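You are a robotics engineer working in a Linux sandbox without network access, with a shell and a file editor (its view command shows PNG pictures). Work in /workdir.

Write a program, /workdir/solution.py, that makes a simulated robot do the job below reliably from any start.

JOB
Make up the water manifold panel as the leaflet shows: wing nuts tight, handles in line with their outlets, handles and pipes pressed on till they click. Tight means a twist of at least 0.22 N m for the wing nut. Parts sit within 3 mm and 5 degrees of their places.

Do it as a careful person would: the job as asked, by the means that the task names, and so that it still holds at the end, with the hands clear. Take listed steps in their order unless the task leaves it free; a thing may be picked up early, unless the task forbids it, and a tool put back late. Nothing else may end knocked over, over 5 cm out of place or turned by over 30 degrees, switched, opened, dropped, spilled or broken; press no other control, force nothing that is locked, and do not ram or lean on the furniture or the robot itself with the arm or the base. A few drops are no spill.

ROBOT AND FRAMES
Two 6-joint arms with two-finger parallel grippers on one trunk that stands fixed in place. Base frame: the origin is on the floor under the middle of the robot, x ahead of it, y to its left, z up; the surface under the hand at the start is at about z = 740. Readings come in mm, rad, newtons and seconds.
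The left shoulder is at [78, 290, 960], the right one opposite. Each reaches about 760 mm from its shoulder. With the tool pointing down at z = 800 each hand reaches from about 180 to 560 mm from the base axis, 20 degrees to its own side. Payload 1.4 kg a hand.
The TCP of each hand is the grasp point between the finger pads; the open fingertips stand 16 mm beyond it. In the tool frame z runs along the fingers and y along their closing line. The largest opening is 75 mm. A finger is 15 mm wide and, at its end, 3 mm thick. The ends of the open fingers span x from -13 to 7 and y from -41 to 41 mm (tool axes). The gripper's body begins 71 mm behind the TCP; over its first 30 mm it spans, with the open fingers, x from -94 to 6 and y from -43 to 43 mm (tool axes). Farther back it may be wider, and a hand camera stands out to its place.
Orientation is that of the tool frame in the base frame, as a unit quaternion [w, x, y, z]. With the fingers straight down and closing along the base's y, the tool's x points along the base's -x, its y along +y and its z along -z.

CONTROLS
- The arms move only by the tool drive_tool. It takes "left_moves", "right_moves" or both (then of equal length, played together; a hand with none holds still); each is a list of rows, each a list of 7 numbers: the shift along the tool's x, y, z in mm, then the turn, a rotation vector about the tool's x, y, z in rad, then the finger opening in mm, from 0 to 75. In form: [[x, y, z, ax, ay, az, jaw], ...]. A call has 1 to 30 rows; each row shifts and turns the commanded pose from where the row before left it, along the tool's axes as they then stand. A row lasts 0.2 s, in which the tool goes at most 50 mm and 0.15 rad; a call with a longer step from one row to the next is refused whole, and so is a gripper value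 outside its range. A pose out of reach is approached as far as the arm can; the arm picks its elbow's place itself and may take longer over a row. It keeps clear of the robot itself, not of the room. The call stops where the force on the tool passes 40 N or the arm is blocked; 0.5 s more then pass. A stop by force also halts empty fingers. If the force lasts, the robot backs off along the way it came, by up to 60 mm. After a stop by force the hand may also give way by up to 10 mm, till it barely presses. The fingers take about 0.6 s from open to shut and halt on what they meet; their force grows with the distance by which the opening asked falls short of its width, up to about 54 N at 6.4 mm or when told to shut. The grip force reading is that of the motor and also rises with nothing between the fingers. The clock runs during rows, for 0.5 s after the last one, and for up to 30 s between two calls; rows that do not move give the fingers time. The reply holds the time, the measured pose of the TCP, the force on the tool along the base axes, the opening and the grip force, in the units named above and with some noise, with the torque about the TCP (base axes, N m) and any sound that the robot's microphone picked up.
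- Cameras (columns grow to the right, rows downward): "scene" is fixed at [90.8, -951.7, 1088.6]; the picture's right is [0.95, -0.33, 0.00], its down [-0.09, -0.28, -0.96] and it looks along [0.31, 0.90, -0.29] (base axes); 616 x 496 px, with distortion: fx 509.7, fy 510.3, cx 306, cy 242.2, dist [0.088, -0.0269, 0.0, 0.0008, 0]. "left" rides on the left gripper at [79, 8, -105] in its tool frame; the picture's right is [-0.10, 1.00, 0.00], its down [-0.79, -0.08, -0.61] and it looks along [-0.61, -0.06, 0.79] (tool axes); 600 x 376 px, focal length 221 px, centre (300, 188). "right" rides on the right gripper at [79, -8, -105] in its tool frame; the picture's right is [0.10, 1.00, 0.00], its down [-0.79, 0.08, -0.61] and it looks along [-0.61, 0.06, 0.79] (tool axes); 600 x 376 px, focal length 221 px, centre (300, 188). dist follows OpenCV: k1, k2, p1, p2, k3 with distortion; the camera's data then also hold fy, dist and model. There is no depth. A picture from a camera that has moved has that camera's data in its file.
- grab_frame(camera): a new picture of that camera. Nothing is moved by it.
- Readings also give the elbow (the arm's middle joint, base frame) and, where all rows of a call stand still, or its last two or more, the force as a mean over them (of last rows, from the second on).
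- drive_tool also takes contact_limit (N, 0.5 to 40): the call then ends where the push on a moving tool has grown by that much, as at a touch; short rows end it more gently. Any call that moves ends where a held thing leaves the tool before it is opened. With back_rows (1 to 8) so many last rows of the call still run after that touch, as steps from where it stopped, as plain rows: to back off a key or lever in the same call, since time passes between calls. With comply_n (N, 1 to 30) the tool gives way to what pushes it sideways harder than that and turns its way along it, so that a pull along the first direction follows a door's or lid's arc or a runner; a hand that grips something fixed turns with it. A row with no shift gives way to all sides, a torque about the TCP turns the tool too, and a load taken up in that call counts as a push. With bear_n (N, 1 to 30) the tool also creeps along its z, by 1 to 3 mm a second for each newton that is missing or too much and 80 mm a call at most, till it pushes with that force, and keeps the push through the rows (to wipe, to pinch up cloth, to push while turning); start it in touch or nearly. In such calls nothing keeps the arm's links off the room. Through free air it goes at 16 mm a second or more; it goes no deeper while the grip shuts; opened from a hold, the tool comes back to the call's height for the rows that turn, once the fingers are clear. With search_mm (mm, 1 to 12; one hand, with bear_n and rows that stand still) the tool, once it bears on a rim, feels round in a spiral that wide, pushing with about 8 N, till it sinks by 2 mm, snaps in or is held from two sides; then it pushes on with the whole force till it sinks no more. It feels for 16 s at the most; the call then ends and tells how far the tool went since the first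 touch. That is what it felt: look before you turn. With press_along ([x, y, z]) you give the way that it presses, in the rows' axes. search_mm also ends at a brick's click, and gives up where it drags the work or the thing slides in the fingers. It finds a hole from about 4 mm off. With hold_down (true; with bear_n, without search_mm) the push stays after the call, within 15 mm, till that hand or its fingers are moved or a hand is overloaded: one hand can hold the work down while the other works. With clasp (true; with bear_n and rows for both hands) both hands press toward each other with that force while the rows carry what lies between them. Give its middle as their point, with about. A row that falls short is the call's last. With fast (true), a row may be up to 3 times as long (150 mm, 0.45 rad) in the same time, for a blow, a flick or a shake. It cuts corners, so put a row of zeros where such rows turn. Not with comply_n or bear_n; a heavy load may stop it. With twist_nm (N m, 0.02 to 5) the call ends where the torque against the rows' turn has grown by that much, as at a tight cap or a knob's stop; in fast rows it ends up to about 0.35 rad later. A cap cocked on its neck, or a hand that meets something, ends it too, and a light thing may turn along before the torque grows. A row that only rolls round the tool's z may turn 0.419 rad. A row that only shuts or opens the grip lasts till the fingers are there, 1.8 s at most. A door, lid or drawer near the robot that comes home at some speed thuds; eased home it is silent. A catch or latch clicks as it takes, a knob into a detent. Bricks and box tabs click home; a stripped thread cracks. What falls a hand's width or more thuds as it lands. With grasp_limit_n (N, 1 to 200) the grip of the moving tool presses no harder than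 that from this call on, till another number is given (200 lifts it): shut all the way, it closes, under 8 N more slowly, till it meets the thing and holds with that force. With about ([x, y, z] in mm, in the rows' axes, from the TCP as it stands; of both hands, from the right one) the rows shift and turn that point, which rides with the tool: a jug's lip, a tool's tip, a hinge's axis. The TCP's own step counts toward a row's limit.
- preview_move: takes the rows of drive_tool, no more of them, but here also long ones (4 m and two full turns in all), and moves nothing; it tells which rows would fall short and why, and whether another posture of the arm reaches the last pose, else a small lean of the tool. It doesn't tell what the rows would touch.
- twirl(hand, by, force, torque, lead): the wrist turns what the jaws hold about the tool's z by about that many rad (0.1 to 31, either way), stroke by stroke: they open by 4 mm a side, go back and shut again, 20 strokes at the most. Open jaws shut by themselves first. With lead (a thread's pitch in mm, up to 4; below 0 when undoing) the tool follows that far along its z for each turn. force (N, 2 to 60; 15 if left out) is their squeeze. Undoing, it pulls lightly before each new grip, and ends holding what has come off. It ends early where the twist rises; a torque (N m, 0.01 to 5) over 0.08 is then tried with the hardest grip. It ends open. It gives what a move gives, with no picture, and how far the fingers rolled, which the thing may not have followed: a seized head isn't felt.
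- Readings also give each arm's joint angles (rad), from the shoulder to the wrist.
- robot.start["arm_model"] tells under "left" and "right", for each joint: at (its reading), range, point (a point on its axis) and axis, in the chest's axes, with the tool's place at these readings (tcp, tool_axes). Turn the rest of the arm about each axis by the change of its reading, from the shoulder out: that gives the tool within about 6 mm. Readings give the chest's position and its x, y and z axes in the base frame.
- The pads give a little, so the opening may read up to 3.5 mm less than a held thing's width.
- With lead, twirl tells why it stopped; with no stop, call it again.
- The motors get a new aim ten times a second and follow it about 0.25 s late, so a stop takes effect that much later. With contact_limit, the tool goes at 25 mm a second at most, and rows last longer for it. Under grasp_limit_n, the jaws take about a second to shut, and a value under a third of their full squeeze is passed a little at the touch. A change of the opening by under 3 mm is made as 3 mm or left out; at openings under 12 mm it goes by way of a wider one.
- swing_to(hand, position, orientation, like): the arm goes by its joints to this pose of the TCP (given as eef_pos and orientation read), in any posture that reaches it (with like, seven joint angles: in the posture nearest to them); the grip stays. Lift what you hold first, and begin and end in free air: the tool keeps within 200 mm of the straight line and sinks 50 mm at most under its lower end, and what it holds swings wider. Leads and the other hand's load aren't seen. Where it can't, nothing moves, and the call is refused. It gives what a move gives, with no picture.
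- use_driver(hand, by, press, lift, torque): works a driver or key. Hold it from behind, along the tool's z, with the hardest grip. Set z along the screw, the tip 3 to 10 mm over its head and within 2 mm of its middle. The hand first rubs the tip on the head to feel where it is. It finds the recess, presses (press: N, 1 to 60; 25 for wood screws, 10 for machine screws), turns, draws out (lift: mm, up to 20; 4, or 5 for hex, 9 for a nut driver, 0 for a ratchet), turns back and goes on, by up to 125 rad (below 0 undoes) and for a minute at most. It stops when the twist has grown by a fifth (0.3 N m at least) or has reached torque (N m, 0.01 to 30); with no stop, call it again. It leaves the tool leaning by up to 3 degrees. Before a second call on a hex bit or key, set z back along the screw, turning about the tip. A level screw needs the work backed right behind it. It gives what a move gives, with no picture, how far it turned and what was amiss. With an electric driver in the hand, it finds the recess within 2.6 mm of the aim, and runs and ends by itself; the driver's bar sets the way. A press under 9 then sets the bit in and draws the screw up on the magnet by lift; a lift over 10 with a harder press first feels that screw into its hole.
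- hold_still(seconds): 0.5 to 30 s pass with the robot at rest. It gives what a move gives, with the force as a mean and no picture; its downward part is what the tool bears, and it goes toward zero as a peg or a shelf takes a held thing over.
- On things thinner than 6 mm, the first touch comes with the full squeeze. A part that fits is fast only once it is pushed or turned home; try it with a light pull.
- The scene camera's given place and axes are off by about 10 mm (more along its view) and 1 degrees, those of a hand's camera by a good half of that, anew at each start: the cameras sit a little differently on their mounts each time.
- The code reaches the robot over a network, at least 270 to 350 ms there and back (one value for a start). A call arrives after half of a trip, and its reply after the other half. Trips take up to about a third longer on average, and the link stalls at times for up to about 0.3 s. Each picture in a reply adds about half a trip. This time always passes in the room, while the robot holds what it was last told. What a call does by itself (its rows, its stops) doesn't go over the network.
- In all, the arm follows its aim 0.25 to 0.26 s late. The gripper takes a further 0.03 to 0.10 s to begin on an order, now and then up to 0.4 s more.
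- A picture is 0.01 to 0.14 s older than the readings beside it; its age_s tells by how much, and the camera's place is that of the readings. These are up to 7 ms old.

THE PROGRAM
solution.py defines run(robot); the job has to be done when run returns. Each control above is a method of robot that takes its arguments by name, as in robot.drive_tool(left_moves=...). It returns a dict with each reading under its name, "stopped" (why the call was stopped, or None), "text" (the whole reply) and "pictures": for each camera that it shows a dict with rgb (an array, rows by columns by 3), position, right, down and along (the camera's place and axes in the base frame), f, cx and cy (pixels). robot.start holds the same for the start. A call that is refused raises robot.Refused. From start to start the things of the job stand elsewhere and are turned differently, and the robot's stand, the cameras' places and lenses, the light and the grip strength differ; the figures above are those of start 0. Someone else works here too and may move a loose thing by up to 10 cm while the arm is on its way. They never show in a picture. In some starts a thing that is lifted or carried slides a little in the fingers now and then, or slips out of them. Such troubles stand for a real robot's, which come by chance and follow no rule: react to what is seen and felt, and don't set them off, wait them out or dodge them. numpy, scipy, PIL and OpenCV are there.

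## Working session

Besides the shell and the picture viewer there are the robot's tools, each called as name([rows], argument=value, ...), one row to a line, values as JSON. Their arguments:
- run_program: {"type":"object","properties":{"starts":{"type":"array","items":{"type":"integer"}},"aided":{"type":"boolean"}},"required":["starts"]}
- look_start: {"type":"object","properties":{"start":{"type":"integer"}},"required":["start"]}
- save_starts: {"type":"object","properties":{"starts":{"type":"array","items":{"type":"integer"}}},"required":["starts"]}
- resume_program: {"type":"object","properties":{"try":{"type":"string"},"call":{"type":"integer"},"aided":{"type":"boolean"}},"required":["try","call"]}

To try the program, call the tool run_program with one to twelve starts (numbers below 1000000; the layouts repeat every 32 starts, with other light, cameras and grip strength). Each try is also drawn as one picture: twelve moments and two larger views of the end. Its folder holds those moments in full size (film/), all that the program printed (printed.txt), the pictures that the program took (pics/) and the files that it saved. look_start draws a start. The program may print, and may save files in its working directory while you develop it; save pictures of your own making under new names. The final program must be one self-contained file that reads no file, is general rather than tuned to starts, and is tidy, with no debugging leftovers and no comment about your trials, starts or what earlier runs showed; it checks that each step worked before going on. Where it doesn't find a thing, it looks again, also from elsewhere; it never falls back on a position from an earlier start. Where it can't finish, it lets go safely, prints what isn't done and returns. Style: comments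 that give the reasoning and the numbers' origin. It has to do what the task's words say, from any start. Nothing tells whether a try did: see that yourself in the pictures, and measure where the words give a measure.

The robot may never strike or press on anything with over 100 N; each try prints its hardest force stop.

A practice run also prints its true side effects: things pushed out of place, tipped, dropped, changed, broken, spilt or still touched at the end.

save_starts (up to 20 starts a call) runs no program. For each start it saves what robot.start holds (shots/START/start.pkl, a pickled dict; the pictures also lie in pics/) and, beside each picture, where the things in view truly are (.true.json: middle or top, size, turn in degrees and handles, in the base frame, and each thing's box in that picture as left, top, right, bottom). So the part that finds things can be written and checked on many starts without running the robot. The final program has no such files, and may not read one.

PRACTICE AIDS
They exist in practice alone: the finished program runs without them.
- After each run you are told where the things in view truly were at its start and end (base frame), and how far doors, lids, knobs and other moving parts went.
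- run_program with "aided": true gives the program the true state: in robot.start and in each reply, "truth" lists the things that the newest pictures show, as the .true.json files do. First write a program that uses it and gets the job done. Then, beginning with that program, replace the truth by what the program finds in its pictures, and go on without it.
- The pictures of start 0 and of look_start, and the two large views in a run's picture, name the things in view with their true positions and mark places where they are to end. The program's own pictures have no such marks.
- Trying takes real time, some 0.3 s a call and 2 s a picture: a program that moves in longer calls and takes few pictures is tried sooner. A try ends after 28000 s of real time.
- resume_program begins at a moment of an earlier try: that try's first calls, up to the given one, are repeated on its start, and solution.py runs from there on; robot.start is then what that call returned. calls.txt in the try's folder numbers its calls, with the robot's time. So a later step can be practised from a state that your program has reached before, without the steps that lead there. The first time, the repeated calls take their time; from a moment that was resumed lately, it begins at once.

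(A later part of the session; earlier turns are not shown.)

```bash
cd /workdir && cat src/arm.py src/plan.py
```

```text
# ---------------------------------------------------------------- moving

class Trouble(Exception):
    """A step did not work; the message says how."""


def tool(azimuth, lean, roll=0):
    """The fingers lean from straight down toward the azimuth, and the hand is rolled about them."""
    return spin(UP, azimuth) @ spin([0, -1, 0], lean) @ spin(UP, roll) @ DOWN


def poses(R, p):
    T = np.zeros(np.broadcast_shapes(R.shape[:-2], np.shape(p)[:-1]) + (4, 4))
    T[..., :3, :3], T[..., :3, 3], T[..., 3, 3] = R, p, 1
    return T


def moved(T, shift):
    return poses(T[..., :3, :3], T[..., :3, 3] + shift)


def backed(T, way):
    return moved(T, -way * T[..., :3, 2])


def apart(A, B):
    """The distance and the angle between two poses."""
    return np.linalg.norm(A[:3, 3] - B[:3, 3]), np.linalg.norm(rotvec(A[:3, :3].T @ B[:3, :3]))


def between(A, B, step, turn):
    """Poses from A to B; the last steps shrink, since a joint that stops from speed overshoots by chance."""
    distance, angle = apart(A, B)
    rows, steps = max(distance / step, angle / turn), [min(1.5 / step, 1)]
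    while sum(steps) < rows:
        steps.append(min(steps[-1] * 1.7, 1))
    v = rotvec(A[:3, :3].T @ B[:3, :3])
    return [pose(A[:3, :3] @ rot(v * t), A[:3, 3] + (B[:3, 3] - A[:3, 3]) * t) for t in np.cumsum(steps[::-1]) / sum(steps)]


class Arm(Limb):
    """Poses given to it are true ones; its aim is the pose last commanded, in the readings' terms."""
    # By how much the aim may lead each joint, down or up, before it turns (rad, by the readings).
    SLIPS = np.array([[-3.5, -9, -14, -12, -12, -14], [3.5, 9, 6, 12, 12, 14]]) / 1000

    def __init__(self, world, robot, hand):
        super().__init__(world, robot.start, hand)
        self.robot, self.side = robot, 1 if hand == 'left' else -1
        self.aim, self.jaw = read_pose(robot.start, hand), 75.0
        self.other = self.held = self.reply = None
        self.rest = np.array([-1.05, -0.2, 1.9, 1.35, np.pi / 2, 0])   # hand down, out at its own side

    @property
    def read(self):
        return self.chain.fk(self.q)

    @property
    def column(self):
        return self.chain.point[0], self.T[:3, 3]

    @property
    def parked(self):
        return self.chain.point[0], self.chain.fk(self.rest)[:3, 3]

    def note(self, reply):
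        for arm in self, self.other:
            arm.reply = reply
            arm.set(arm.chain.ik(read_pose(reply, arm.hand))[0], reply[arm.hand + '_opening'])

    def drive(self, aims, rest=0, **how):
        """Runs through these aims and rests; returns why it was stopped, if it was."""
        rows = []
        for aim in aims:
            step, self.aim = inv(self.aim) @ aim, aim
            rows.append([float(x) for x in (*step[:3, 3], *rotvec(step[:3, :3]), self.jaw)])
        rows += [[0.0] * 6 + [float(self.jaw)]] * rest
        for first in range(0, len(rows), 30):
            self.note(self.robot.drive_tool(**{self.hand + '_moves': rows[first:first + 30]}, **how))
            if self.reply['stopped'] or 'bear_n' in how:
                self.aim = self.read
            if self.reply['stopped']:
                return self.reply['stopped']

    def grip(self, opening, **how):
        self.jaw = float(np.clip(opening, 0, 75))
        self.drive([], 3, **how)

    def line(self, T, step=10, rest=1, **how):
        """Goes straight to a pose, keeping the lead that the aim has over the soft joints."""
        lead = self.chain.ik(self.aim)[0] - self.q
        return self.drive(between(self.aim, self.chain.fk(self.reading(T) + lead), step, 0.1), rest, **how)

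    def creep(self, T, way, short=0.0):
        """Comes up to a pose along a way and stops so far short of it.

        The joints trail steadily only while they keep turning one way, so the tool never backs up:
        each short step goes on and takes out a part of the error across the way."""
        for _ in range(12):
            off = T[:3, 3] - self.T[:3, 3]
            left = off @ way - short
            if left < 0.8:
                break
            ahead = left if left < 3.2 else max(2.2, left * 0.35)
            turn = rotvec(T[:3, :3] @ self.T[:3, :3].T)
            step = ahead * way + 0.7 * (off - way * (off @ way))
            if self.line(pose(rot(turn * min(0.8, 0.25 + 15 * np.linalg.norm(turn))) @ self.T[:3, :3], self.T[:3, 3] + step), 2.5, 0):
                break

    def settle(self, T, within=0.6, tries=3):
        """Corrects what the joints' friction and sag have left."""
        for _ in range(tries):
            distance, angle = apart(self.T, T)
            if distance < within and angle < within / 40:
                break
            self.line(T, 5, 2)

    def reaches(self, T, relief):
        """The room to the joints' limits at these poses; below 0 also where the forearm comes too low,
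        or where the fingers' roots, which the robot reckons as wide open, come near its stand."""
        room = self.room(T)
        roots = carry(inv(self._base()) @ T, np.array([(x, y, -62) for x in (-92, 6) for y in (-68, 68)]))
        room[(roots[..., ::2] < np.add(relief.STAND, 5)).all(2).any(1)] = -1
        near = np.nonzero(room > 0)[0]
        if len(near):
            F = self.chain.frames(self.chain.ik(inv(self._base()) @ T[near])[0])[2]
            elbow, joint = self.chain.point[2:4]
            forearm = carry(self._base() @ F, joint + np.outer([-0.1, 0, 0.1, 0.2, 0.35], elbow - joint))
            room[near[(forearm[..., 2] - relief.top(forearm, -1)).min(1) < 50]] = -1
        return room

    def held_points(self):
        return None if self.held is None else carry(self.held.local, self.held.shape.points).astype('f4')

    def way_to(self, q, relief):
        """Joint angles along a free way to q: the straight one, raised at the shoulder as far as needed."""
        t = np.linspace(0, 1, 121)[:, None]
        best, best_slack = None, -np.inf
        for lift, early in [(0, 0)] + [(lift, early) for lift in (0.08, 0.18, 0.3, 0.5) for early in (0, 0.15)]:
            along = np.clip((t - early) / (1 - 2 * early), 0, 1)
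            way = self.q + (q - self.q) * along
            way[:, 1] -= lift * np.sin(np.pi * np.minimum(np.minimum(t, 1 - t) * 2, 0.5))[:, 0]
            T = self._base() @ self.chain.fk(way + self._bend(self.q) * (1 - along) + self._bend(q) * along)
            slack = relief.slack(T, max(self.opening, self.jaw), self.held_points())
            # The moving tool trails and cuts corners, so the margin grows away from both ends.
            from_end = np.minimum(*(np.linalg.norm(T[:, :3, 3] - end[:3, 3], axis=1) for end in (T[0], T[-1])))
            wanted = np.minimum(min(slack[0], slack[-1], 1) - 0.2 + from_end / 25, 1.9)
            if (slack - wanted).min() > best_slack:
                best, best_slack = way, (slack - wanted).min()
            if best_slack >= 0:
                break
        return best if best_slack > -0.8 else None

    def go(self, T, relief, rest=3):
        """Takes the hand through free air to a pose."""
        way = self.way_to(self.reading(T), relief)
        if way is None:
            raise Trouble('no free way for the %s arm' % self.hand)
        way += np.linspace(1, 0, len(way))[:, None] * (self.chain.ik(self.aim)[0] - self.q)
        A = self.chain.fk(way)
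        turns = np.arccos(np.clip((np.einsum('nij,nij->n', A[1:, :3, :3], A[:-1, :3, :3]) - 1) / 2, -1, 1))
        rows = np.r_[0, np.cumsum(np.maximum(np.linalg.norm(np.diff(A[:, :3, 3], axis=0), axis=1) / 36, turns / 0.13))]
        # The speed rises over the first three rows and falls over the last three.
        count = int(rows[-1]) + 5
        speed = np.minimum(np.minimum(np.arange(count), np.arange(count)[::-1]) + 1, 4)
        at = np.cumsum(speed) / speed.sum() * rows[-1]
        stopped = self.drive(self.chain.fk(np.array([np.interp(at, rows, joint) for joint in way.T]).T), rest)
        self.aim = self.chain.fk(self.q + np.clip(self.chain.ik(self.aim)[0] - self.q, *self.SLIPS))
        if stopped or apart(self.T, T)[0] > 25:
            raise Trouble('the %s arm fell short: %s' % (self.hand, stopped))

    def picture(self):
        view = View(self, self.robot.grab_frame(camera=self.hand)['pictures'][self.hand])
        self.set(view.q)
        self.age()
        return view


# ---------------------------------------------------------------- grips and routes

X, Y, Z = np.eye(3)
NEVER = 1e3   # the cost of what cannot be done


def round_about(axis, first, angles):
    return [spin(axis, a) @ first for a in np.radians(angles)]


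class Kind:
    """A sort of part: its shape, how it can lie, what turns leave it the same, and how it can be held.

    A pinch is a point of the part, the closing lines through it, its width there, how far
    beyond the TCP that point may lie, and a cost that grows as the hold gets less sure.
    grips[i, k] is the tool's pose in the part's axes: the i-th way to hold it, in its k-th like copy."""
    CLEAR = 5   # mm between each open finger and the part

    def __init__(self, name, shape, rests, same, pinches, mass=0.0):
        self.name, self.shape, self.mass = name, shape, mass
        self.rests = [self.resting(spin(X, np.radians(a))) for a in rests]
        self.same = np.array([pose(R, shape.middle * Z - R @ (shape.middle * Z)) for R in same])
        grips = []
        for point, lines, width, depths, cost in pinches:
            for y in lines:
                for z in round_about(y, unit(np.cross(y, np.cross(y, Z)) if abs(y[2]) < 0.9 else X), range(0, 360, 10)):
                    R = np.array([np.cross(y, z), y, z]).T
                    # The pad's middle lies 2 mm to the fingers' wide side; near their tips it holds less well.
                    grips += [(pose(R, point - R @ [-2 + max(d - 10, 0) / 2, 0, d]), width, d, cost + max(d - 6, 0) ** 2 / 40) for d in depths]
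        T, width, depth, cost = map(np.array, zip(*grips))
        fits = shape.depth(carry(T, skin(width)), 1).max(1) < 0.8
        for way in (0, 8, 16, 28):
            fits[fits] = shape.depth(carry(backed(T[fits], way), skin(width[fits] + 2 * self.CLEAR)), 3).max(1) < -2
        self.grips, self.width, self.depth, self.cost = self.same @ T[fits, None], width[fits], depth[fits], cost[fits]
        self.opening = self.width + 2 * self.CLEAR

    def resting(self, R):
        """The pose in which the part, turned so, touches a plane with its middle over the origin."""
        return pose(R, np.r_[-(R @ self.shape.middle)[:2], -(self.shape.corners @ R[2]).min()])


def manifold_kind(colour):
    side = 1 if colour == RED else -1
    # The middle branch lies under the centre of mass; the body offers room between the branches.
    pinches = [(np.array([side * x, 0, 0]), round_about(X, k * Y, range(-30, 31, 10)), 20.3, (8,), 0) for x in (33, 41) for k in (1, -1)]
    pinches += [(np.array([0, y, 0]), round_about(Y, k * X, range(-30, 31, 10)), 30.4, (8,), 0.6) for y in (25, -25) for k in (1, -1)]
    return Kind('hot manifold' if colour == RED else 'cold manifold', manifold_shape(colour), (0,), [np.eye(3)], pinches, 0.3)


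def bar_kind():
    pinches = [(np.array([x, 0, z]), [Y], 16, (8, 11, 12.5), abs(x) / 60) for x in (-45, -36, -26, 0, 26, 36, 45) for z in (3.5, 8.5)]
    pinches += [(np.array([0, 0, 6]), [Z], 12, (8, 11), 0)]
    return Kind('clamp bar', bar_shape(), (0, 90), [spin(Z, a) @ spin(X, b) for a in (0, np.pi) for b in (0, np.pi)], pinches)


def nut_kind():
    pinches = [(np.array([0, 0, 6.5]), [Y], 13.6, (8, 11), 0), (np.array([0, 0, 14.5]), [X], 37.6, (8, 10.5, 12.5), 0.3)]
    return Kind('wing nut', nut_shape(), (0, 90), [np.eye(3), spin(Z, np.pi)], pinches)


def handle_kind(colour):
    pinches = [(np.array([0, 0, 10]), [Y], 16, (7, 10, 12), 0), (np.array([0, 0, 10]), [X], 39.6, (7, 10, 12), 0.1),
               (np.array([0, 0, 8.5]), [Z, -Z], 17, (10,), 0.1)]
    return Kind('red handle' if colour == RED else 'blue handle', handle_shape(colour), (0, 87, 180),
                [np.eye(3), spin(Z, np.pi)], pinches)


def pipe_kind(colour):
    pinches = [(np.array([0, 0, 72]), [X], 16, (0, 9), 0)]
    same = [spin(Z, a) @ spin(X, b) for a in np.radians(range(0, 360, 15)) for b in (0, np.pi)]
    return Kind('red pipe' if colour == RED else 'blue pipe', pipe_shape(colour), (0, 90), same, pinches)


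def lean_of(T):
    return np.arccos(np.clip(-T[..., 2, 2], -1, 1))


def pose_costs(arm, relief, T, opening, rise):
    """What it costs to have the open hand at each of these poses, and to get to and from them."""
    shape, opening, T = T.shape[:-2], np.broadcast_to(opening, T.shape[:-2]).ravel(), T.reshape(-1, 4, 4)
    lean, cost = lean_of(T), np.full(len(T), 2 * NEVER)
    # The gripper's body meets the bench at a lean of about 55 degrees; only higher up can it lean more.
    ok = np.nonzero(lean < np.minimum(0.95 + (T[:, 2, 3] - BOARD_Z).clip(0) / 150, 1.5))[0]
    room, slack = np.full((2, len(T)), 9.)
    for way in (lambda T: T, lambda T: backed(T, 35), lambda T: moved(T, rise * UP)):
        room[ok] = np.minimum(room[ok], arm.reaches(way(T[ok]), relief))
        ok = ok[room[ok] > 0.04]
    for way in (0, 14, 35):
        slack[ok] = np.minimum(slack[ok], relief.slack(backed(T[ok], way), opening[ok]))
        cost[ok] = NEVER + 0.55 - slack[ok]   # tells a search how near it has come
        ok = ok[slack[ok] > 0.55]
    # A closing line that slopes shoves the part with its lower finger.
    cost[ok] = (lean[ok] / 0.6) ** 2 + 1.2 / slack[ok] ** 2 + 0.08 / room[ok] + 3 * T[ok, 2, 1] ** 2
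    return cost.reshape(shape)


def picks(arm, relief, part):
    """For each way to hold the part: the cost, the pose and the opening of the best pick where it lies.

    In a tight place the hand may stand somewhat askew or aside, as the shutting jaws square the part."""
    kind = part.kind
    way, copy = np.nonzero(arm.room(part.T @ kind.grips) > -0.3)
    way, copy = (index[lean_of(part.T @ kind.grips[way, copy]) < 1.6] for index in (way, copy))
    small = min(25 / kind.shape.radius, 1)
    usual = np.array([0.22, 0.07, 0.3 * small, 4, 3, 3, 4])   # turns, shifts and the gap beside each finger
    off, tried = np.zeros((len(way), 7)), []
    for turn in range(4):
        pinch = pose(None, [-2, 0, 10])
        T = part.T @ kind.grips[way, copy] @ pinch @ poses(rot(off[:, :3]), off[:, 3:6]) @ inv(pinch)
        opening = np.minimum(kind.width[way] + 2 * (kind.CLEAR + off[:, 6]), 75)
        cost = pose_costs(arm, relief, T, opening, 30) + ((off / usual) ** 2).sum(1)
        tried.append((way, cost, T, opening))
        if not len(way) or cost.min() < 2 and not turn:
            break
        parents = np.repeat(np.argsort(cost)[:250], 14)
        way, copy = way[parents], copy[parents]
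        off = (off[parents] + DICE.normal(size=(len(way), 7)) * usual * 0.7 ** (turn + 1)).clip(-1.8 * usual, 1.8 * usual)
        off[:, 5] = np.maximum(off[:, 5], np.minimum(kind.depth[way] - 13, 0))   # the pads must still cover it
    way, cost, T, opening = map(np.concatenate, zip(*tried))
    best = [(2 * NEVER, None, None)] * len(kind.grips)
    for i in np.argsort(-cost):
        best[way[i]] = cost[i], T[i], opening[i]
    return best


def eased(places, grips, kind):
    """The poses in which to let a part go so that it settles at these places.

    A small part rights itself from about 40 degrees, so up to 18 of a strong lean are saved."""
    T = places @ grips
    tilt = (lean_of(T) - 0.45).clip(0, 0.31) * (kind.shape.radius < 30)
    R = rot(unit(np.cross(UP, T[..., :3, 2]) + 1e-9).reshape(-1, 3) * tilt.reshape(-1, 1)).reshape(T.shape[:-2] + (3, 3))
    middle = carry(places, kind.shape.middle[None])[..., 0, :]
    return poses(R, middle - np.einsum('...ij,...j->...i', R, middle) + (0.5 + 9 * tilt[..., None]) * UP) @ places


class Route:
    """The cheapest way of a part to one of its goals, set down and gripped anew as often as needed."""
    REGRIP = 4   # what one more stop on the way costs

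    def __init__(self, part, picks, reliefs, goals, goal_costs, spots):
        kind, self.part, self.reliefs = part.kind, part, reliefs
        self.picks = picks
        self.places = {arm: np.broadcast_to(goals[:, None, None], (len(goals),) + kind.grips.shape) for arm in reliefs}
        self.then = {arm: goal_costs(arm, reliefs[arm], goals[:, None, None] @ kind.grips, kind.opening[:, None]) for arm in reliefs}
        self.goals = len(goals)
        self._choose()
        if self.cost > 2 * self.REGRIP and len(spots):
            self._add_stops(np.array([pose(spin(UP, a), spot) @ rest for spot in spots for rest in kind.rests
                                      for a in np.radians(range(0, 360, 30))])[:, None, None])
            self._choose()

    def _costs(self, arm, T):
        return pose_costs(arm, self.reliefs[arm], T, self.part.kind.opening[:, None], 30)

    def _add_stops(self, stops):
        kind, arms = self.part.kind, list(self.reliefs)
        drops = eased(stops, kind.grips, kind)
        up = np.array([self._costs(arm, stops @ kind.grips).min(2) + kind.cost for arm in arms])
        down = np.array([self._costs(arm, drops @ kind.grips) + self.REGRIP for arm in arms])
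        onward = np.array([self.then[arm].min((0, 2)) for arm in arms])
        for _ in range(4):
            value = (up + onward[:, None]).min((0, 2))
            onward = np.minimum(onward, (down.min(3) + value[:, None]).min(1))
        self.stops = stops[:, 0, 0]
        for arm, costs in zip(arms, down):
            self.places[arm] = np.concatenate([self.places[arm], drops])
            self.then[arm] = np.concatenate([self.then[arm], costs + value[:, None, None]])

    def _choose(self):
        kind = self.part.kind
        totals = {arm: [pick[0] for pick in self.picks[arm]] + kind.cost + self.then[arm].min((0, 2)) for arm in self.reliefs}
        self.arm = arm = min(totals, key=lambda arm: totals[arm].min())
        self.way, self.cost = totals[arm].argmin(), totals[arm].min()
        then = self.then[arm][:, self.way]
        place, copy = np.unravel_index(then.argmin(), then.shape)
        if self.cost >= NEVER:
            return
        _, T, self.opening = self.picks[arm][self.way]
        self.pick = inv(self.part.T) @ T
        self.grip = min(kind.grips[self.way], key=lambda G: np.dot(apart(G, self.pick), (1, 100)))
        relabel = kind.grips[self.way, copy] @ inv(self.grip)   # one of the turns that leave the part the same
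        self.goal = place if place < self.goals else None
        self.target = self.places[arm][place, self.way, copy] @ relabel
        self.settled = self.target if place < self.goals else self.stops[place - self.goals] @ relabel
```

```bash
cd /workdir && cat src/work.py exp/debug.py exp/e4.py exp/e5.py
```

```text
# ---------------------------------------------------------------- looking and handling

class Part(Thing):
    def __init__(self, world, kind):
        super().__init__(world, kind.name, kind.shape)
        self.kind, self.fitted = kind, False

    @property
    def middle(self):
        return carry(self.T, self.shape.middle[None])[0]


class Bench:
    """The robot with all that it knows about the work."""

    def __init__(self, robot):
        self.robot, self.world, self.views = robot, World(), []
        self.arms = left, right = [Arm(self.world, robot, hand) for hand in ('left', 'right')]
        left.other, right.other = right, left
        self.panel, self.tray = Thing(self.world, 'panel', panel_shape()), Thing(self.world, 'tray', tray_shape())

        def several(kind, count):
            return [Part(self.world, kind) for _ in range(count)]

        self.manifolds = {colour: Part(self.world, manifold_kind(colour)) for colour in (RED, BLUE)}
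        self.bars, self.nuts = several(bar_kind(), 2), several(nut_kind(), 2)
        self.handles = {colour: several(handle_kind(colour), 3) for colour in (RED, BLUE)}
        self.pipes = {colour: several(pipe_kind(colour), 3) for colour in (RED, BLUE)}
        self.parts = [m for m in self.world.members if isinstance(m, Part)]

    def standing(self, but=()):
        """All that has been found and is not in a hand."""
        return [t for t in self.world.things() if not isinstance(t.carrier, Arm) and t not in but]

    def relief(self, arm, but=()):
        tray = self.tray if self.tray.local is not None else None
        return Relief(self.standing(but), tray.T if tray else pose(None, [400, -100, MAT_Z]), arm.other.column)

    def look(self, arm):
        """Takes a picture and fits all that is known to it."""
        view = arm.picture()
        if arm.held is not None:   # it may have slid along the pads or turned between them
            A = adjoint(inv(arm.held.local) @ pose(None, [0, 0, 8]))
            arm.held.loosen(A @ np.diag(np.array([0.01, 0.06, 0.01, 1, 0.1, 1]) ** 2) @ A.T)
        view.report = self.world.fit(view, self.standing() + [arm.fingers] + [arm.held] * (arm.held is not None))
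        self.world.even_out(view)
        self.views.append(view)
        return view

    def viewpoint(self, arm, target, relief, distance, unlike=()):
        """A near pose from which the hand's camera sees the point freely, from a new side, and its cost."""
        count = 2500
        azimuth, lean, roll, u, v, far = DICE.uniform([-np.pi, 0, -np.pi, -0.3, -0.5, distance[0]],
                                                      [np.pi, 0.75, np.pi, 0.3, -0.25, distance[1]], (count, 6)).T
        R = tool(azimuth, lean, roll)
        seen = carry(arm.lens, unit(np.c_[u, v, np.ones(count)]) * far[:, None])
        T = poses(R, target - np.einsum('nij,nj->ni', R, seen))
        T = T[arm.reaches(T, relief) > 0.15]
        eyes = (T @ arm.lens)[:, :3, 3]
        sights = unit(eyes - target)
        cost = np.linalg.norm((arm.chain.ik(T)[0] - arm.q) * [1, 1, 1, 0.5, 0.5, 0.3], axis=1) + 6 * (0.75 - sights[:, 2]).clip(0)
        for sight in unlike:
            cost += 6 * (0.65 - np.linalg.norm(sights - sight, axis=1)).clip(0)
        best = np.argsort(cost)[:300]
        best = best[(relief.slack(T[best], max(arm.opening, arm.jaw), arm.held_points()) > 1.9) & ~relief.hides(eyes[best], target)]
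        return (T[best[0]], cost[best[0]]) if len(best) else (None, NEVER)

    def use(self, arm):
        """Makes room for this arm by sending the other to its rest."""
        if abs(arm.other.q - arm.rest).max() > 0.2:
            relief = Relief(self.standing(), self.tray.T if self.tray.local is not None else pose(None, [400, -100, MAT_Z]))
            arm.other.go(arm.other.true(arm.rest), relief, 0)

    def inspect(self, arm, target, count=2, distance=(150, 210)):
        """Looks at a point from so many sides."""
        self.use(arm)
        relief, views = self.relief(arm), []
        for _ in range(count):
            T, _ = self.viewpoint(arm, target, relief, distance, [unit(v.camera[:3, 3] - target) for v in views])
            if T is not None:
                arm.go(T, relief)
                views.append(self.look(arm))
        return views

    def spots(self, part):
        """Free places on the mat to set a part down: one handy for each arm, and those that both reach best."""
        relief = Relief(self.standing([part]), self.tray.T)
        level = (abs(relief.height - self.tray.T[2, 3]) < 3).astype('u1')
        p = carry(self.tray.T, np.mgrid[-150:151:10, -380:381:10, 0:1].reshape(3, -1).T)
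        free = cv2.distanceTransform(level, cv2.DIST_L2, 3).ravel()[relief.cells(p)] - part.shape.radius
        far = np.array([np.linalg.norm((p - arm.chain.point[0])[:, :2], axis=1) for arm in self.arms])
        spots = []
        for awkward in (*abs(far - 360), far.max(0) - 400):
            cost = awkward / 100 + 20 / free.clip(0.01)
            if free.max() > 8 and all(np.linalg.norm(p[cost.argmin()] - spot) > 40 for spot in spots):
                spots.append(p[cost.argmin()])
        return spots

    def route(self, part, goals, goal_costs):
        reliefs = {arm: Relief(self.standing([part]), self.tray.T, arm.other.parked) for arm in self.arms}
        options = {arm: picks(arm, Relief(self.standing(), self.tray.T, arm.other.parked), part) for arm in self.arms}
        return Route(part, options, reliefs, goals, goal_costs, self.spots(part))

    def take(self, route, rise=30):
        part, arm, G = route.part, route.arm, route.pick
        width = part.kind.width[route.way]
        self.use(arm)
        arm.jaw = route.opening
        arm.go(backed(part.T @ G, 35), self.relief(arm))
        part.loosen(spread(Z, 0.02, 0.01, 0.7, 0.3))
        self.look(arm)
        arm.line(backed(part.T @ G, 15), rest=2)
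        self.look(arm)
        arm.line(backed(part.T @ G, 6), 5, 1)
        arm.line(part.T @ G, 4, 2)
        arm.settle(part.T @ G, 1.3, 1)
        # The jaws centre the part and square it to their pads; the rest of its pose stays as it was.
        G = route.grip
        off = inv(arm.T) @ part.T @ G
        step = np.r_[rotvec(off[:3, :3]), off[:3, 3]] * [0, 1, 0, 1, 0, 1]
        arm.grip(0)
        if not -4 < arm.opening - width < 2:
            raise Trouble('the grip on the %s reads %.1f mm' % (part.name, arm.opening))
        A = adjoint(G)
        part.put(arm.T @ nudge(step) @ inv(G), A @ np.diag(np.array([0.04, 0.06, 0.06, 1, 0.5, 1]) ** 2) @ A.T, arm)
        arm.held, arm.load = part, part.kind.mass
        arm.line(moved(arm.T, rise * UP), 8, 2)
        self.look(arm)

    def lower(self, arm, goal, heights, looks=()):
        """Lowers the held part step by step over its goal; goal() is that pose's newest estimate.

        The joints trail steadily as long as they keep turning one way, so each step down corrects the last."""
        for height in heights:
            arm.line(moved(goal() @ inv(arm.held.local), height * UP), 6, 2)
            if height in looks:
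                self.look(arm)

    def let_go(self, arm, T, carrier, cov):
        part = arm.held
        arm.grip(arm.opening + 2 * Kind.CLEAR)
        part.put(T, cov, carrier)
        arm.held, arm.load = None, 0
        arm.line(backed(arm.T, 35), 9, 2)
        return self.look(arm)

    def set_down(self, arm, target, settled):
        """Puts the held part on the mat."""
        target, settled = inv(self.tray.T) @ [target, settled]
        arm.go(moved(self.tray.T @ target @ inv(arm.held.local), 25 * UP), self.relief(arm))
        self.look(arm)
        self.lower(arm, lambda: self.tray.T @ target, (8, 0))
        self.let_go(arm, self.tray.T @ settled, None, spread(settled[2, :3], 0.1, 0.02, 3, 0.5))

    def bring(self, part, goals, goal_costs):
        """Gets the part into a hand that can put it at one of the goals, and returns that last stage."""
        for _ in range(6):
            route = self.route(part, self.panel.T @ goals, goal_costs)
            if route.cost >= NEVER:
                raise Trouble('I find no way to grip and fit the %s' % part.name)
            self.take(route)
            if route.goal is not None:
                return route
            self.set_down(route.arm, route.target, route.settled)
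        raise Trouble('the %s does not stay as I set it down' % part.name)

# ---- development only
import pickle, time, os, sys, traceback
np.set_printoptions(suppress=True, linewidth=200, precision=2)
LOG = dict(views=[], calls=[]); T0 = time.time(); NCALL = [0]; VERBOSE = [0]
def say(*a):
    s = '[%d %.0fs] ' % (NCALL[0], time.time() - T0) + ' '.join(str(x) for x in a)
    open('trace.txt', 'a').write(s + '\n')
def err(A, B):
    return np.r_[A[:3, 3] - B[:3, 3], np.degrees(rotvec(A[:3, :3] @ B[:3, :3].T))].round(1)
class Spy:
    def __init__(s, r): s.r = r; s.start = r.start; s.Refused = r.Refused; s.truth = r.start.get('truth')
    def __getattr__(s, n):
        f = getattr(s.r, n)
        def g(**k):
            NCALL[0] += 1; out = f(**k)
            if out.get('truth'): s.truth = out['truth']
            LOG['calls'].append((NCALL[0], n, k, {a: b for a, b in out.items() if a != 'pictures'}))
            if n != 'grab_frame':
                h = k.get('hand') or ('left' if 'left_moves' in k else 'right')
                extra = [l for l in out['text'].split('\n') if not l.startswith(('time', 'left', 'right', 'chest'))]
                if VERBOSE[0] or out['stopped'] or extra:
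                    say('   ', n, len(k.get(h + '_moves', [])), {a: b for a, b in k.items() if 'moves' not in a}, out.get(h + '_eef_pos'), 'F', out.get(h + '_mean force', out.get(h + '_force')), 'M', out.get(h + '_ft_torque'), 'o', out.get(h + '_opening'), out['stopped'] or '', extra or '')
            return out
        return g
def state(b):
    m = b.world.members
    return dict(P=b.world.P.copy(), m=[{k: (('ref', m.index(v)) if any(v is x for x in m) else v) for k, v in t.__dict__.items()
        if k in ('local', 'carrier', 'fitted', 'error', 'q', 'q_seen', 'load', 'balance', 'aim', 'jaw', 'held', 'mount', 'seat', 'opening')} for t in m])
def restore(b, s):
    m = b.world.members; b.world.P = s['P'].copy() if 'P' in s else b.world.P
    for t, d in zip(m, s['m']):
        for k, v in d.items():
            if k != 'opening': setattr(t, k, m[v[1]] if isinstance(v, tuple) and len(v) and isinstance(v[0], str) and v[0] == 'ref' else v)
        if 'opening' in d: t.set(t.q, d['opening'])
def mark(b, name):
    say('MARK', name); pickle.dump(dict(state(b), call=NCALL[0], start={k: v for k, v in START[0].items()}), open('mark_%s.pkl' % name, 'wb'))
START = [None]
_look = Bench.look
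def look(s, arm, *a, **k):
    import copy
    v = _look(s, arm, *a, **k); st = state(s); del st['P']; LOG['views'].append(dict(copy.deepcopy(st), call=NCALL[0], hand=arm.hand))
    say('look', len(LOG['views']) - 1, arm.hand[0], ' '.join('%s %.2f' % (''.join(w[:3] for w in t.name.split()[:2]), q) for t, (q, n) in v.report.items() if n > 40 and (q < .6 or t is arm.held or t is s.panel)))
    return v
Bench.look = look
def run(robot):
    r = Spy(robot); START[0] = robot.start
    try: experiment(r)
    except Exception: print(traceback.format_exc()[-400:]); say(traceback.format_exc())
    LOG['start'] = START[0]; pickle.dump(LOG, open('log.pkl', 'wb')); print('calls', NCALL[0], 'secs', round(time.time() - T0))
def resumed(robot, path):
    s = pickle.load(open(path, 'rb')); now = robot.start; robot.start = START[0] = s['start']; b = Bench(robot); restore(b, s); NCALL[0] = s['call']
    if 'left_eef_pos' in now: b.arms[0].note(now)
    for a in b.arms: a.aim = a.read
    return b
def aided_start(b):
    robot = b.robot; tr = robot.start['truth']; w = b.world; Zr = lambda a: rot(UP * np.radians(a))
    for a in b.arms:
        v = View(a, robot.start['pictures'][a.hand]); a.set(v.q); w.fit(v, [a.fingers], 3, 32); a.jaw = 0
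    t = [t for t in tr if 'panel' in t['name']][0]; P = pose(Zr(t['yaw'] + 90), [*t['centre'][:2], BOARD_Z])
    for a in b.arms:
        b.use(a); rel = b.relief(a)
        a.go(pose(tool(0, .1), [300, P[1, 3] + a.side * 150, 1000]), rel)
        for i in range(4):
            if i:
                T, _ = b.viewpoint(a, b.panel.T[:3, 3], b.relief(a), (260, 340), [unit(v.camera[:3, 3] - b.panel.T[:3, 3]) for v in b.views[-i:]]); a.go(T, b.relief(a))
            v = a.picture(); s = find_strips(v)
            if b.panel.local is None:
                d = s[0] - s[1]; b.panel.put(pose(rot(UP * np.arctan2(d[1], d[0])), (s[0] + s[1]) / 2 - UP * 4), spread(UP, .2, .001, 40, .1))
                b.tray.put(moved(b.panel.T, -18 * UP), spread(UP, .2, .001, 40, .1)); b.tray.local = None
            elif s: pin(w, v, b.panel, [[108.2, 0, 4], [-108.2, 0, 4]], s, 4)
            rep = w.fit(v, [b.panel, a.fingers], 3); w.even_out(v); b.views.append(v); say('cal', bool(s), [round(q, 2) for q, n in rep.values()])
    M = b.panel.T @ inv(P); left = list(b.parts)
    def add(name, T):
        p = [p for p in left if p.name == name][0]; left.remove(p); p.put(M @ T, spread(T[2, :3], .03, .002, 1.5, .3))
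    b.tray.put(moved(b.panel.T, -18 * UP), spread(UP, .03, .002, 3, .3))
    for t in tr:
        n, p, y = t['name'], np.array(t['centre']), t['yaw']; col = RED if 'red' in n or 'hot' in n else BLUE
        if 'manifold' in n and 'panel' not in n: k = 1 if col == RED else -1; R = Zr(y + 90 * k); add(n, pose(R, [*(p - R @ [36 * k, 6.3, 0])[:2], 773]))
        elif 'bar' in n: add(n, pose(Zr(y + 90), [*p[:2], 754]))
        elif 'handle' in n: R = Zr(y + 90) @ rot([np.radians(t['tilt']), 0, 0]); add(n.replace('valve ', ''), pose(R, p - R @ [0, 0, 9]))
        elif 'nut' in n: R = Zr(y) @ rot([np.radians(t['tilt']), 0, 0]); add(n, pose(R, p - R @ [0, 0, 10]))
    for s, n in ((1, 'blue pipe'), (-1, 'red pipe')):
        for x, y in RACK: add(n, P @ pose(None, [x, s * y, -18]))

_route = Bench.route
def route_(s, part, *a, **k):
    r = _route(s, part, *a, **k)
    if r.cost < NEVER: say('ROUTE', part.name, part.middle.round(), round(r.cost, 1), r.arm.hand, 'w', part.kind.width[r.way], 'lean', np.degrees([lean_of(part.T @ r.pick), lean_of(r.target @ r.grip)]).round(), 'goal', r.goal, r.settled[:3, 3].round())
    else: say('ROUTE none', part.name, part.middle.round(), r.cost)
    return r
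Bench.route = route_
def truth(b, word, near):
    c = [t for t in b.robot.truth or [] if word in t['name']]
    if not c: return None
    t = min(c, key=lambda t: np.linalg.norm(np.array(t['centre']) - near)); return t['centre'], t['yaw'], t['tilt']
def costs(rise, most=9):
    return lambda arm, rel, T, o: pose_costs(arm, rel, T, o, rise) + NEVER * (lean_of(T) > most)
def over(b, r, height):
    seat = inv(b.panel.T) @ r.target; goal = lambda: b.panel.T @ seat; arm = r.arm
    arm.go(moved(goal() @ inv(arm.held.local), height * UP), b.relief(arm)); b.look(arm); say('over', err(r.part.T, goal()))
    return arm, goal
def experiment(robot):
    b = resumed(robot, '/workdir/runs/007_start0/mark_manifolds.pkl')
    seats = [pose(None, [0, s * STUD_Y, BAR_Z]) for s in (1, -1)]
    for bar in b.bars:
        r = b.bring(bar, np.array(seats), costs(40)); seats.pop(r.goal); arm, goal = over(b, r, 48)
        for h in (37, 30, 22, 3):
            b.lower(arm, goal, [h], [37]); say('at', h, err(bar.T, goal()), arm.reply[arm.hand + '_force'])
        b.let_go(arm, goal(), b.panel, spread(Z, .04, .02, 1.2, 1)); say('seated', err(bar.T, goal()), truth(b, 'bar', bar.middle))
    mark(b, 'bars')
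    nut = b.nuts[0]; b.inspect(b.arms[1], nut.middle, 2)
    r = b.bring(nut, np.array([pose(rot(UP * a), [0, -STUD_Y, STUD_TOP]) for a in np.radians(range(0, 180, 30))]),
                lambda arm, rel, T, o: costs(15, .1)(arm, rel, T, o) + NEVER * (o < 40) + NEVER * (arm.chain.ik(T)[0][..., 5] * arm.chain.sense[5] > -1.2))
    arm, goal = over(b, r, 20)
    for h in (10, 4):
        b.lower(arm, goal, [h], [10, 4]); say('at', h, err(nut.T, goal()), arm.q)
    mark(b, 'nut')
def experiment(robot):
    b = resumed(robot, '/workdir/runs/012_start0/mark_nut.pkl'); arm = b.arms[1]; nut = arm.held; VERBOSE[0] = 1
    L = inv(b.panel.T) @ nut.T; seat = pose(rot(UP * np.arctan2(L[1, 0], L[0, 0])), [0, -STUD_Y, STUD_TOP]); goal = lambda: b.panel.T @ seat
    def see(tag):
        b.look(arm); say(tag, err(nut.T, goal()), truth(b, 'nut', nut.middle), arm.q[5].round(2))
    tgt = lambda: goal() @ inv(nut.local)
    see('first'); arm.line(moved(tgt(), 22 * UP)); see('up')
    arm.creep(tgt(), -UP, 9); see('9'); arm.creep(tgt(), -UP, 1.5); see('1.5')
    arm.drive([], 6, bear_n=4); see('bear4')
    arm.drive([], 6, bear_n=5, search_mm=3); see('search')
    arm.drive([arm.aim @ pose(rot(Z * a)) for a in np.linspace(0, 3.0, 11)[1:]], 1, bear_n=3); see('turned')
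    mark(b, 'turned')
    arm.line(moved(arm.T, 4 * UP)); see('pulled')
```

```bash
cd /workdir && cat tools/lg.py tools/closefit.py tools/plantest.py tools/off.py; cat /tmp/t.py; ls runs runs/012_start0 runs/014_start0; du -sh runs shots
```

```text
import sys,os,glob,json; os.chdir('/workdir'); sys.path.insert(0,'tools')
for f in 'head kin solid shapes world find space arm plan work job'.split():
    if os.path.exists(f'src/{f}.py'): exec(compile(open(f'src/{f}.py').read(),f'src/{f}.py','exec'))
exec(open('exp/debug.py').read().replace('Bench.look = look','').replace('Bench.route = route_',''))
from crops import grid
def say(*a): print(*a)
class Run:
    def __init__(s,name):
        s.dir=glob.glob(f'runs/{name}*')[0]; s.L=pickle.load(open(s.dir+'/log.pkl','rb')); s.start=s.L['start']; s._b=None
        s.pics=[c[0] for c in s.L['calls'] if c[1]=='grab_frame']; s.files=sorted((f for f in glob.glob(s.dir+'/pics/*.png') if not os.path.basename(f).startswith('000')),key=lambda f:int(os.path.basename(f).split('_')[0]))[-len(s.pics):]
    @property
    def b(s):
        if s._b is None: s._b=Bench(s)
        return s._b
    def picture(s,call):
        f=s.files[s.pics.index(call)]; p=json.load(open(f[:-4]+'.json')); p['rgb']=cv2.imread(f)[...,::-1]; return p
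    def view(s,i):
        e=s.L['views'][i]; import copy; restore(s.b,copy.deepcopy(e)); a=s.b.arms[e['hand']=='right']; v=View(a,s.picture(e['call'])); v.camera=a.camera; return v
    def show(s,i,z=3,crop=(170,40,430,230),dots=True):
        v=s.view(i); im=overlay(s.b.world,v,z,crop=crop,dots=dots); cv2.putText(im,str(i),(3,18),0,.6,(255,255,0),2); return im
def overlay(w,v,s=3,things=None,crop=None,dots=True):
    things=things or [t for t in w.things() if t.name!='palm']
    e=Edges(v,things,[t for t in w.things() if t not in things],3); im=cv2.resize(v.rgb[...,::-1],None,fx=s,fy=s,interpolation=cv2.INTER_CUBIC)
    im=(255*(im/255)**.75).astype('u1')
    if len(e.uv) and dots:
        o,sc=e.pick(np.zeros(len(e.uv)),np.ones(len(e.uv)))
        for u,a,b in zip(e.uv,o,sc): cv2.circle(im,tuple(((u+.5)*s).astype(int)),0 if s<3 else 1,(255,0,255) if abs(a)>1 else (0,255,0) if b>.3 else (0,255,255),-1)
    if crop: im=im[int(crop[1]*s):int(crop[3]*s),int(crop[0]*s):int(crop[2]*s)]
    return im[::-1,::-1].copy()
if __name__=='__main__':
    r=Run(sys.argv[1]); I=eval(sys.argv[2]); k=eval('dict(%s)'%(sys.argv[3] if len(sys.argv)>3 else '')); n=k.pop('n',2)
    cv2.imwrite('view/a.png',grid([r.show(i,**k) for i in I],n))
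exec(open('/workdir/tools/lg.py').read().split("if __name__")[0])
from scipy.spatial import cKDTree
def around(r,i,thing,z=7,w=40,h=30,dots=False):
    v=r.view(i); t=thing(r.b); u=v.project(carry(inv(v.camera),t.middle[None]))[0]; return r.show(i,z=z,crop=(u[0]-w,u[1]-h,u[0]+w,u[1]+h),dots=dots)
def closefit(make,PAR,cases,iters=8,fixed=()):
    """cases: (run, view index, getter, up vector of the part in the base frame or None)"""
    names=[n for n in PAR if n not in fixed]; N=len(names); loc={}
    for it in range(iters):
        sh=make(PAR); D=np.array([(make({**PAR,n:PAR[n]+1e-7}).edges[:,0]-sh.edges[:,0])*1e7 for n in names]); tree=cKDTree(sh.edges[:,0])
        H=np.eye(N)*2; B=np.zeros(N); back=[]; ims=[]; Q=[]
        for c,(r,i,get,up) in enumerate(cases):
            v=r.view(i); t=get(r.b); t.shape=sh; T=loc.get(c,t.T)
            if up is not None:
                u=up(r.b) if callable(up) else np.array(up,float); M=pose(None,carry(T,sh.middle[None])[0]); T=M@pose(rot(np.cross(T[:3,2],u)))@inv(M)@T
            t.carrier,t.local=None,T; R=2.5 if it<3 else 1.3
            ed=Edges(v,[t],[x for x in r.b.world.things() if x is not t],4); o,sc=ed.pick(np.zeros(len(ed.uv)),np.full(len(ed.uv),R)); W=np.maximum(ed.weight,.3)*sc/(1+(2*o/R)**2)
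            J=np.c_[np.einsum('jnc,nc->nj',D[:,tree.query(carry(inv(T),ed.points))[1]],ed.J[:,3:]@T[:3,:3]),ed.J@adjoint(T)]
            h=J.T@(J*W[:,None]); b=J.T@(W*o); S=np.linalg.inv(h[N:,N:]+np.diag([1e6 if up is not None else 100]*2+[100]+[.3]*3)); K=h[:N,N:]@S
            H+=h[:N,:N]-K@h[N:,:N]; B+=b[:N]-K@b[N:]; back.append((c,T,S,b[N:],h[N:,:N])); Q.append(np.mean((sc>.3)&(abs(o)<.7)))
            if it==iters-1:
                u=v.project(carry(inv(v.camera),t.middle[None]))[0]; ims.append(cv2.resize(overlay(r.b.world,v,5,[t],(u[0]-40,u[1]-30,u[0]+40,u[1]+30)),(400,300)))
        x=np.linalg.solve(H,B)
        for n,d in zip(names,x): PAR[n]+=d
        for c,T,S,b,h in back: loc[c]=T@nudge(S@(b-h@x))
    print({n:round(float(a),2) for n,a in PAR.items()},np.round(Q,2)); cv2.imwrite('view/a.png',grid(ims,3))
exec(open('/workdir/tools/lg.py').read().split("if __name__")[0])
import copy
def truth_of(n):
    out={}
    for f in sorted(glob.glob(f'shots/{n}/pics/*.true.json')):
        for t in json.load(open(f))['things']: out[(t['name'],tuple(t['centre']))]=t
    return list(out.values())
Zr=lambda a: rot(UP*np.radians(a))
def true_pose(t):
    n,p,y=t['name'],np.array(t['centre']),t['yaw']; col=RED if 'red' in n or 'hot' in n else BLUE
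    if 'panel' in n: return 'panel',pose(Zr(y+90),[*p[:2],BOARD_Z])
    if 'manifold' in n: k=1 if col==RED else -1; R=Zr(y+90*k); return n,pose(R,[*(p-R@[36*k,6.3,0])[:2],773])
    if 'bar' in n: return n,pose(Zr(y+90),[*p[:2],754])
    if 'handle' in n: R=Zr(y+90)@rot([np.radians(t['tilt']),0,0]); return n.replace('valve ',''),pose(R,p-R@[0,0,9])
    if 'nut' in n: R=Zr(y)@rot([np.radians(t['tilt']),0,0]); return n,pose(R,p-R@[0,0,10])
    return n.replace(' stub',''),pose(None,p-[0,0,45])
class Fake:
    def __init__(s,n): s.start=pickle.load(open(f'shots/{n}/start.pkl','rb'))
def setup(b,n):
    tr=[true_pose(t) for t in truth_of(n)]; left=list(b.parts); c=spread(UP,.01,.01,1,1)
    for p in b.parts: p.local=None; p.carrier=None; p.fitted=False
    rp=sorted([T[:3,3] for m,T in tr if m=='red pipe'],key=lambda p:p[0]); d=rp[-1]-rp[0]; R=rot(UP*np.arctan2(d[1],d[0]))
    b.tray.put(pose(R,rp[0]-R@[5,-346,0]),c)
    for m,T in tr:
        if m=='panel': b.panel.put(T,c)
        elif 'pipe' not in m: p=[p for p in left if p.name==m][0]; left.remove(p); p.put(T,c)
    for s,col in ((1,BLUE),(-1,RED)):
        for p,(x,y) in zip(b.pipes[col],RACK): p.put(b.tray.T@pose(None,[x,s*y,0]),c)
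if __name__=='__main__':
  b=None
  for n in eval(sys.argv[1]):
    if n==14: continue
    if b is None: t=time.time(); b=Bench(Fake(n)); print('built',time.time()-t,[p.kind.grips.shape[:2] for p in b.parts[::2]])
    setup(b,n); out=[]; t=time.time(); c=spread(UP,.01,.01,1,1)
    def do(parts,seats,rise,tag):
        seats=list(seats)
        for p in parts:
            if p.local is None: continue
            s=''
            for k in range(5):
                r=b.route(p,b.panel.T@np.array(seats),lambda arm,rel,T,o: pose_costs(arm,rel,T,o,rise))
                if k==0: s+='%.0f'%r.cost
                if r.cost>=NEVER: s+='!!!%s'%p.middle.round(); break
                s+=r.arm.hand[0]+'%d>%d'%(np.degrees(lean_of(p.T@r.pick)),np.degrees(lean_of(r.target@r.grip)))
                p.put(r.settled,c)
                if r.goal is not None: seats.pop(r.goal); break
            if len(sys.argv)<3 or float(s.split('!')[0].split('l')[0].split('r')[0])>float(sys.argv[2]): out.append(tag+s)
    for col,k in ((RED,1),(BLUE,-1)): do([b.manifolds[col]],[pose(None,[k*SEAT_X,0,SEAT_Z])],50,'M')
    do(b.bars,[pose(None,[0,s*STUD_Y,BAR_Z]) for s in (1,-1)],40,'B')
    for nut,s in zip(b.nuts,(1,-1)): do([nut],[pose(Zr(a),[0,s*STUD_Y,STUD_TOP-2]) for a in range(0,180,30)],15,'N')
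    for col,k in ((RED,1),(BLUE,-1)): do(b.handles[col],[pose(None,[k*(SEAT_X+STEM_X),y,SEAT_Z+STEM_FOOT]) for y in BRANCHES],25,'H')
    for col,k in ((RED,1),(BLUE,-1)): do(b.pipes[col],[pose(None,[k*(SEAT_X+SOCKET_X),y,SEAT_Z+SOCKET_TOP-20]) for y in BRANCHES],35,'P')
    print(n,b.panel.T[:2,3].round(),'%.0fs'%(time.time()-t),' '.join(out),flush=True)
import sys,pickle,time,os
os.chdir('/workdir'); sys.path.insert(0,'tools')
for f in ('head','kin','solid','shapes','world','find'): exec(compile(open(f'src/{f}.py').read(),f'src/{f}.py','exec'))
from crops import grid
np.set_printoptions(suppress=True,linewidth=200,precision=3)
def unpack(p): return {**p,'rgb':cv2.imdecode(p['rgb'],1)}
def load(run):
    D=pickle.load(open(f'runs/{run}/log.pkl','rb')); st=D['start']; st['pictures']={k:unpack(v) for k,v in st['pictures'].items()}
    return st,D['log']
def overlay(w,v,s=3,things=None,crop=None):
    things=things or [t for t in w.things() if t.name!='palm']
    e=Edges(v,things,[t for t in w.things() if t not in things],3); im=cv2.resize(v.rgb[...,::-1],None,fx=s,fy=s,interpolation=cv2.INTER_CUBIC)
    im=(255*(im/255)**.75).astype('u1')
    if len(e.uv):
        o,sc=e.pick(np.zeros(len(e.uv)),np.ones(len(e.uv)))
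        for u,a,b in zip(e.uv,o,sc): cv2.circle(im,tuple(((u+.5)*s).astype(int)),0 if s<3 else 1,(255,0,255) if abs(a)>1 else (0,255,0) if b>.3 else (0,255,255),-1)
    if crop: im=im[crop[1]*s:crop[3]*s,crop[0]*s:crop[2]*s]
    return im[::-1,::-1].copy()
def replay(run,verbose=True,each=None,fingers=False):
    st,L=load(run); w=World(); limbs={h:Limb(w,st,h) for h in('left','right')}
    panel=Thing(w,'panel',panel_shape()); tray=Thing(w,'tray',tray_shape()); Z=lambda a:rot(UP*np.radians(a)); big=[panel]; rest=[]
    for t in st['truth']:
        n,p,y=t['name'],np.array(t['centre']),t['yaw']; col=RED if 'red' in n or 'hot' in n else BLUE
        if 'panel' in n: P=pose(Z(y+90),[*p[:2],772]); rest.append((tray,pose(Z(y+90),[*p[:2],754])))
        elif 'manifold' in n: k=1 if col==RED else -1; R=Z(y+90*k); rest.append((Thing(w,n,manifold_shape(col)),pose(R,[*(p-R@[36*k,6.3,0])[:2],773])))
        elif 'bar' in n: rest.append((Thing(w,n,bar_shape()),pose(Z(y+90),[*p[:2],754])))
        elif 'handle' in n and t['tilt'] in(0,180): R=Z(y+90)@rot([np.radians(t['tilt']),0,0]); rest.append((Thing(w,n,handle_shape(col)),pose(R,p-R@[0,0,9])))
        elif 'nut' in n and t['tilt'] in(0,90): R=Z(y)@rot([np.radians(t['tilt']),0,0]); rest.append((Thing(w,n,nut_shape()),pose(R,p-R@[0,0,10])))
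    for s,col in((1,BLUE),(-1,RED)):
        for x,y in RACK: rest.append((Thing(w,'pipe',pipe_shape(col)),P@pose(None,[x,s*y,-18])))
    V=[]; seen=set()
    for i,e in enumerate(L):
        a=limbs[e['hand']]
        for h,b in limbs.items(): b.set(np.array(e['r'][h+'_joint angles'])[Chain.REAL],e['r'][h+'_opening'])
        if 'other' in e: b=limbs['right']; b.set(View(b,unpack(e['other'])).q)
        v=View(a,unpack(e['pic'])); a.set(v.q); a.age(); t0=time.time(); s=find_strips(v)
        if e['tag']=='first' and fingers: w.fit(v,[a.fingers],3,32)
        if not s and e['hand'] not in seen: continue
        seen.add(e['hand'])
        if panel.local is None:
            d=s[0]-s[1]; panel.put(pose(rot(UP*np.arctan2(d[1],d[0])),(s[0]+s[1])/2-UP*4),spread(UP,.2,.001,40,.1))
        elif s and e['tag'] in('first','panel'): pin(w,v,panel,[[108.2,0,4],[-108.2,0,4]],s,4)
        rep=w.fit(v,[t for t in w.things() if t.name not in('palm',) and (fingers or t.name!='fingers')],rounds=3 if i<8 else 2)
        if len(V)==3:
            for t,T in rest: t.put(panel.T@inv(P)@T,spread(T[2,:3],.03,.002,2,.3))
        V.append(v); w.even_out(v)
        if verbose: print(i,e['hand'],e['tag'],bool(s),'%.2fs'%(time.time()-t0),' '.join('%s %.2f'%(t.name[:5],q) for t,(q,n) in rep.items() if n>60 and t.name[:3] in('pan','tra','hot','col','fin')))
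        if each: each(i,e,w,v,rep)
    return w,limbs,panel,rest,P
if __name__=='__main__':
    w,limbs,panel,rest,P=replay(sys.argv[1])
    for a in limbs.values(): print(a.error.reshape(5,6))
    for t,T in rest: d=inv(panel.T@inv(P)@T)@t.T; print(t.name,d[:3,3].round(1),np.degrees(rotvec(d[:3,:3])).round(1))
exec(open('/workdir/tools/closefit.py').read())
P=dict(r=7.5,t=6.5,h=11.2,w=1.4,hr=3.0,a0=6.8,b0=2.4,a1=12.2,b1=4.2,a2=18.9,b2=11.5,a3=18.7,b3=17.5,a4=17.2,b4=20,a5=12.5,b5=20,a6=6,b6=10.8)
def make(p):
    wing=np.array([(p['a%d'%i],p['b%d'%i]) for i in range(7)])
    return Shape([rod(STEEL,2,(0,0),p['r'],0,p['h'],taper=p['t']/p['r']),rod(HOLE,2,(0,0),p['hr'],-.05,p['h']+.05,sides=12)]+[prism(STEEL,1,wing*[k,1],-p['w'],p['w']) for k in (1,-1)])
a,c=Run('012'),Run('014'); c._b=a.b; g=lambda b:b.nuts[0]; held=lambda b:b.arms[1].T[:3,:3]@unit([-.02,0,-1]); flat=lambda b:unit(b.nuts[0].T[:3,2]*[1,1,0])
closefit(make,P,[(a,15,g,flat),(a,16,g,None),(a,17,g,None),(a,20,g,UP),(a,21,g,held),(a,24,g,held),(c,1,g,held),(c,5,g,held),(c,6,g,held)],10,fixed=('a0','a6'))
runs:
003_start0
004_start0
004_start16
005_start0
005_start10
005_start13
005_start26
005_start27
005_start7
006_start0
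007_start0
008_start0
009_start0
010_start0
011_start0
012_start0
013_start0
014_start0

runs/012_start0:
calls.txt
film
film.png
log.pkl
mark_bars.pkl
mark_nut.pkl
pics
printed.txt
solution.py
trace.txt

runs/014_start0:
calls.txt
film
film.png
log.pkl
mark_turned.pkl
pics
printed.txt
solution.py
trace.txt
334M	runs
103M	shots
```

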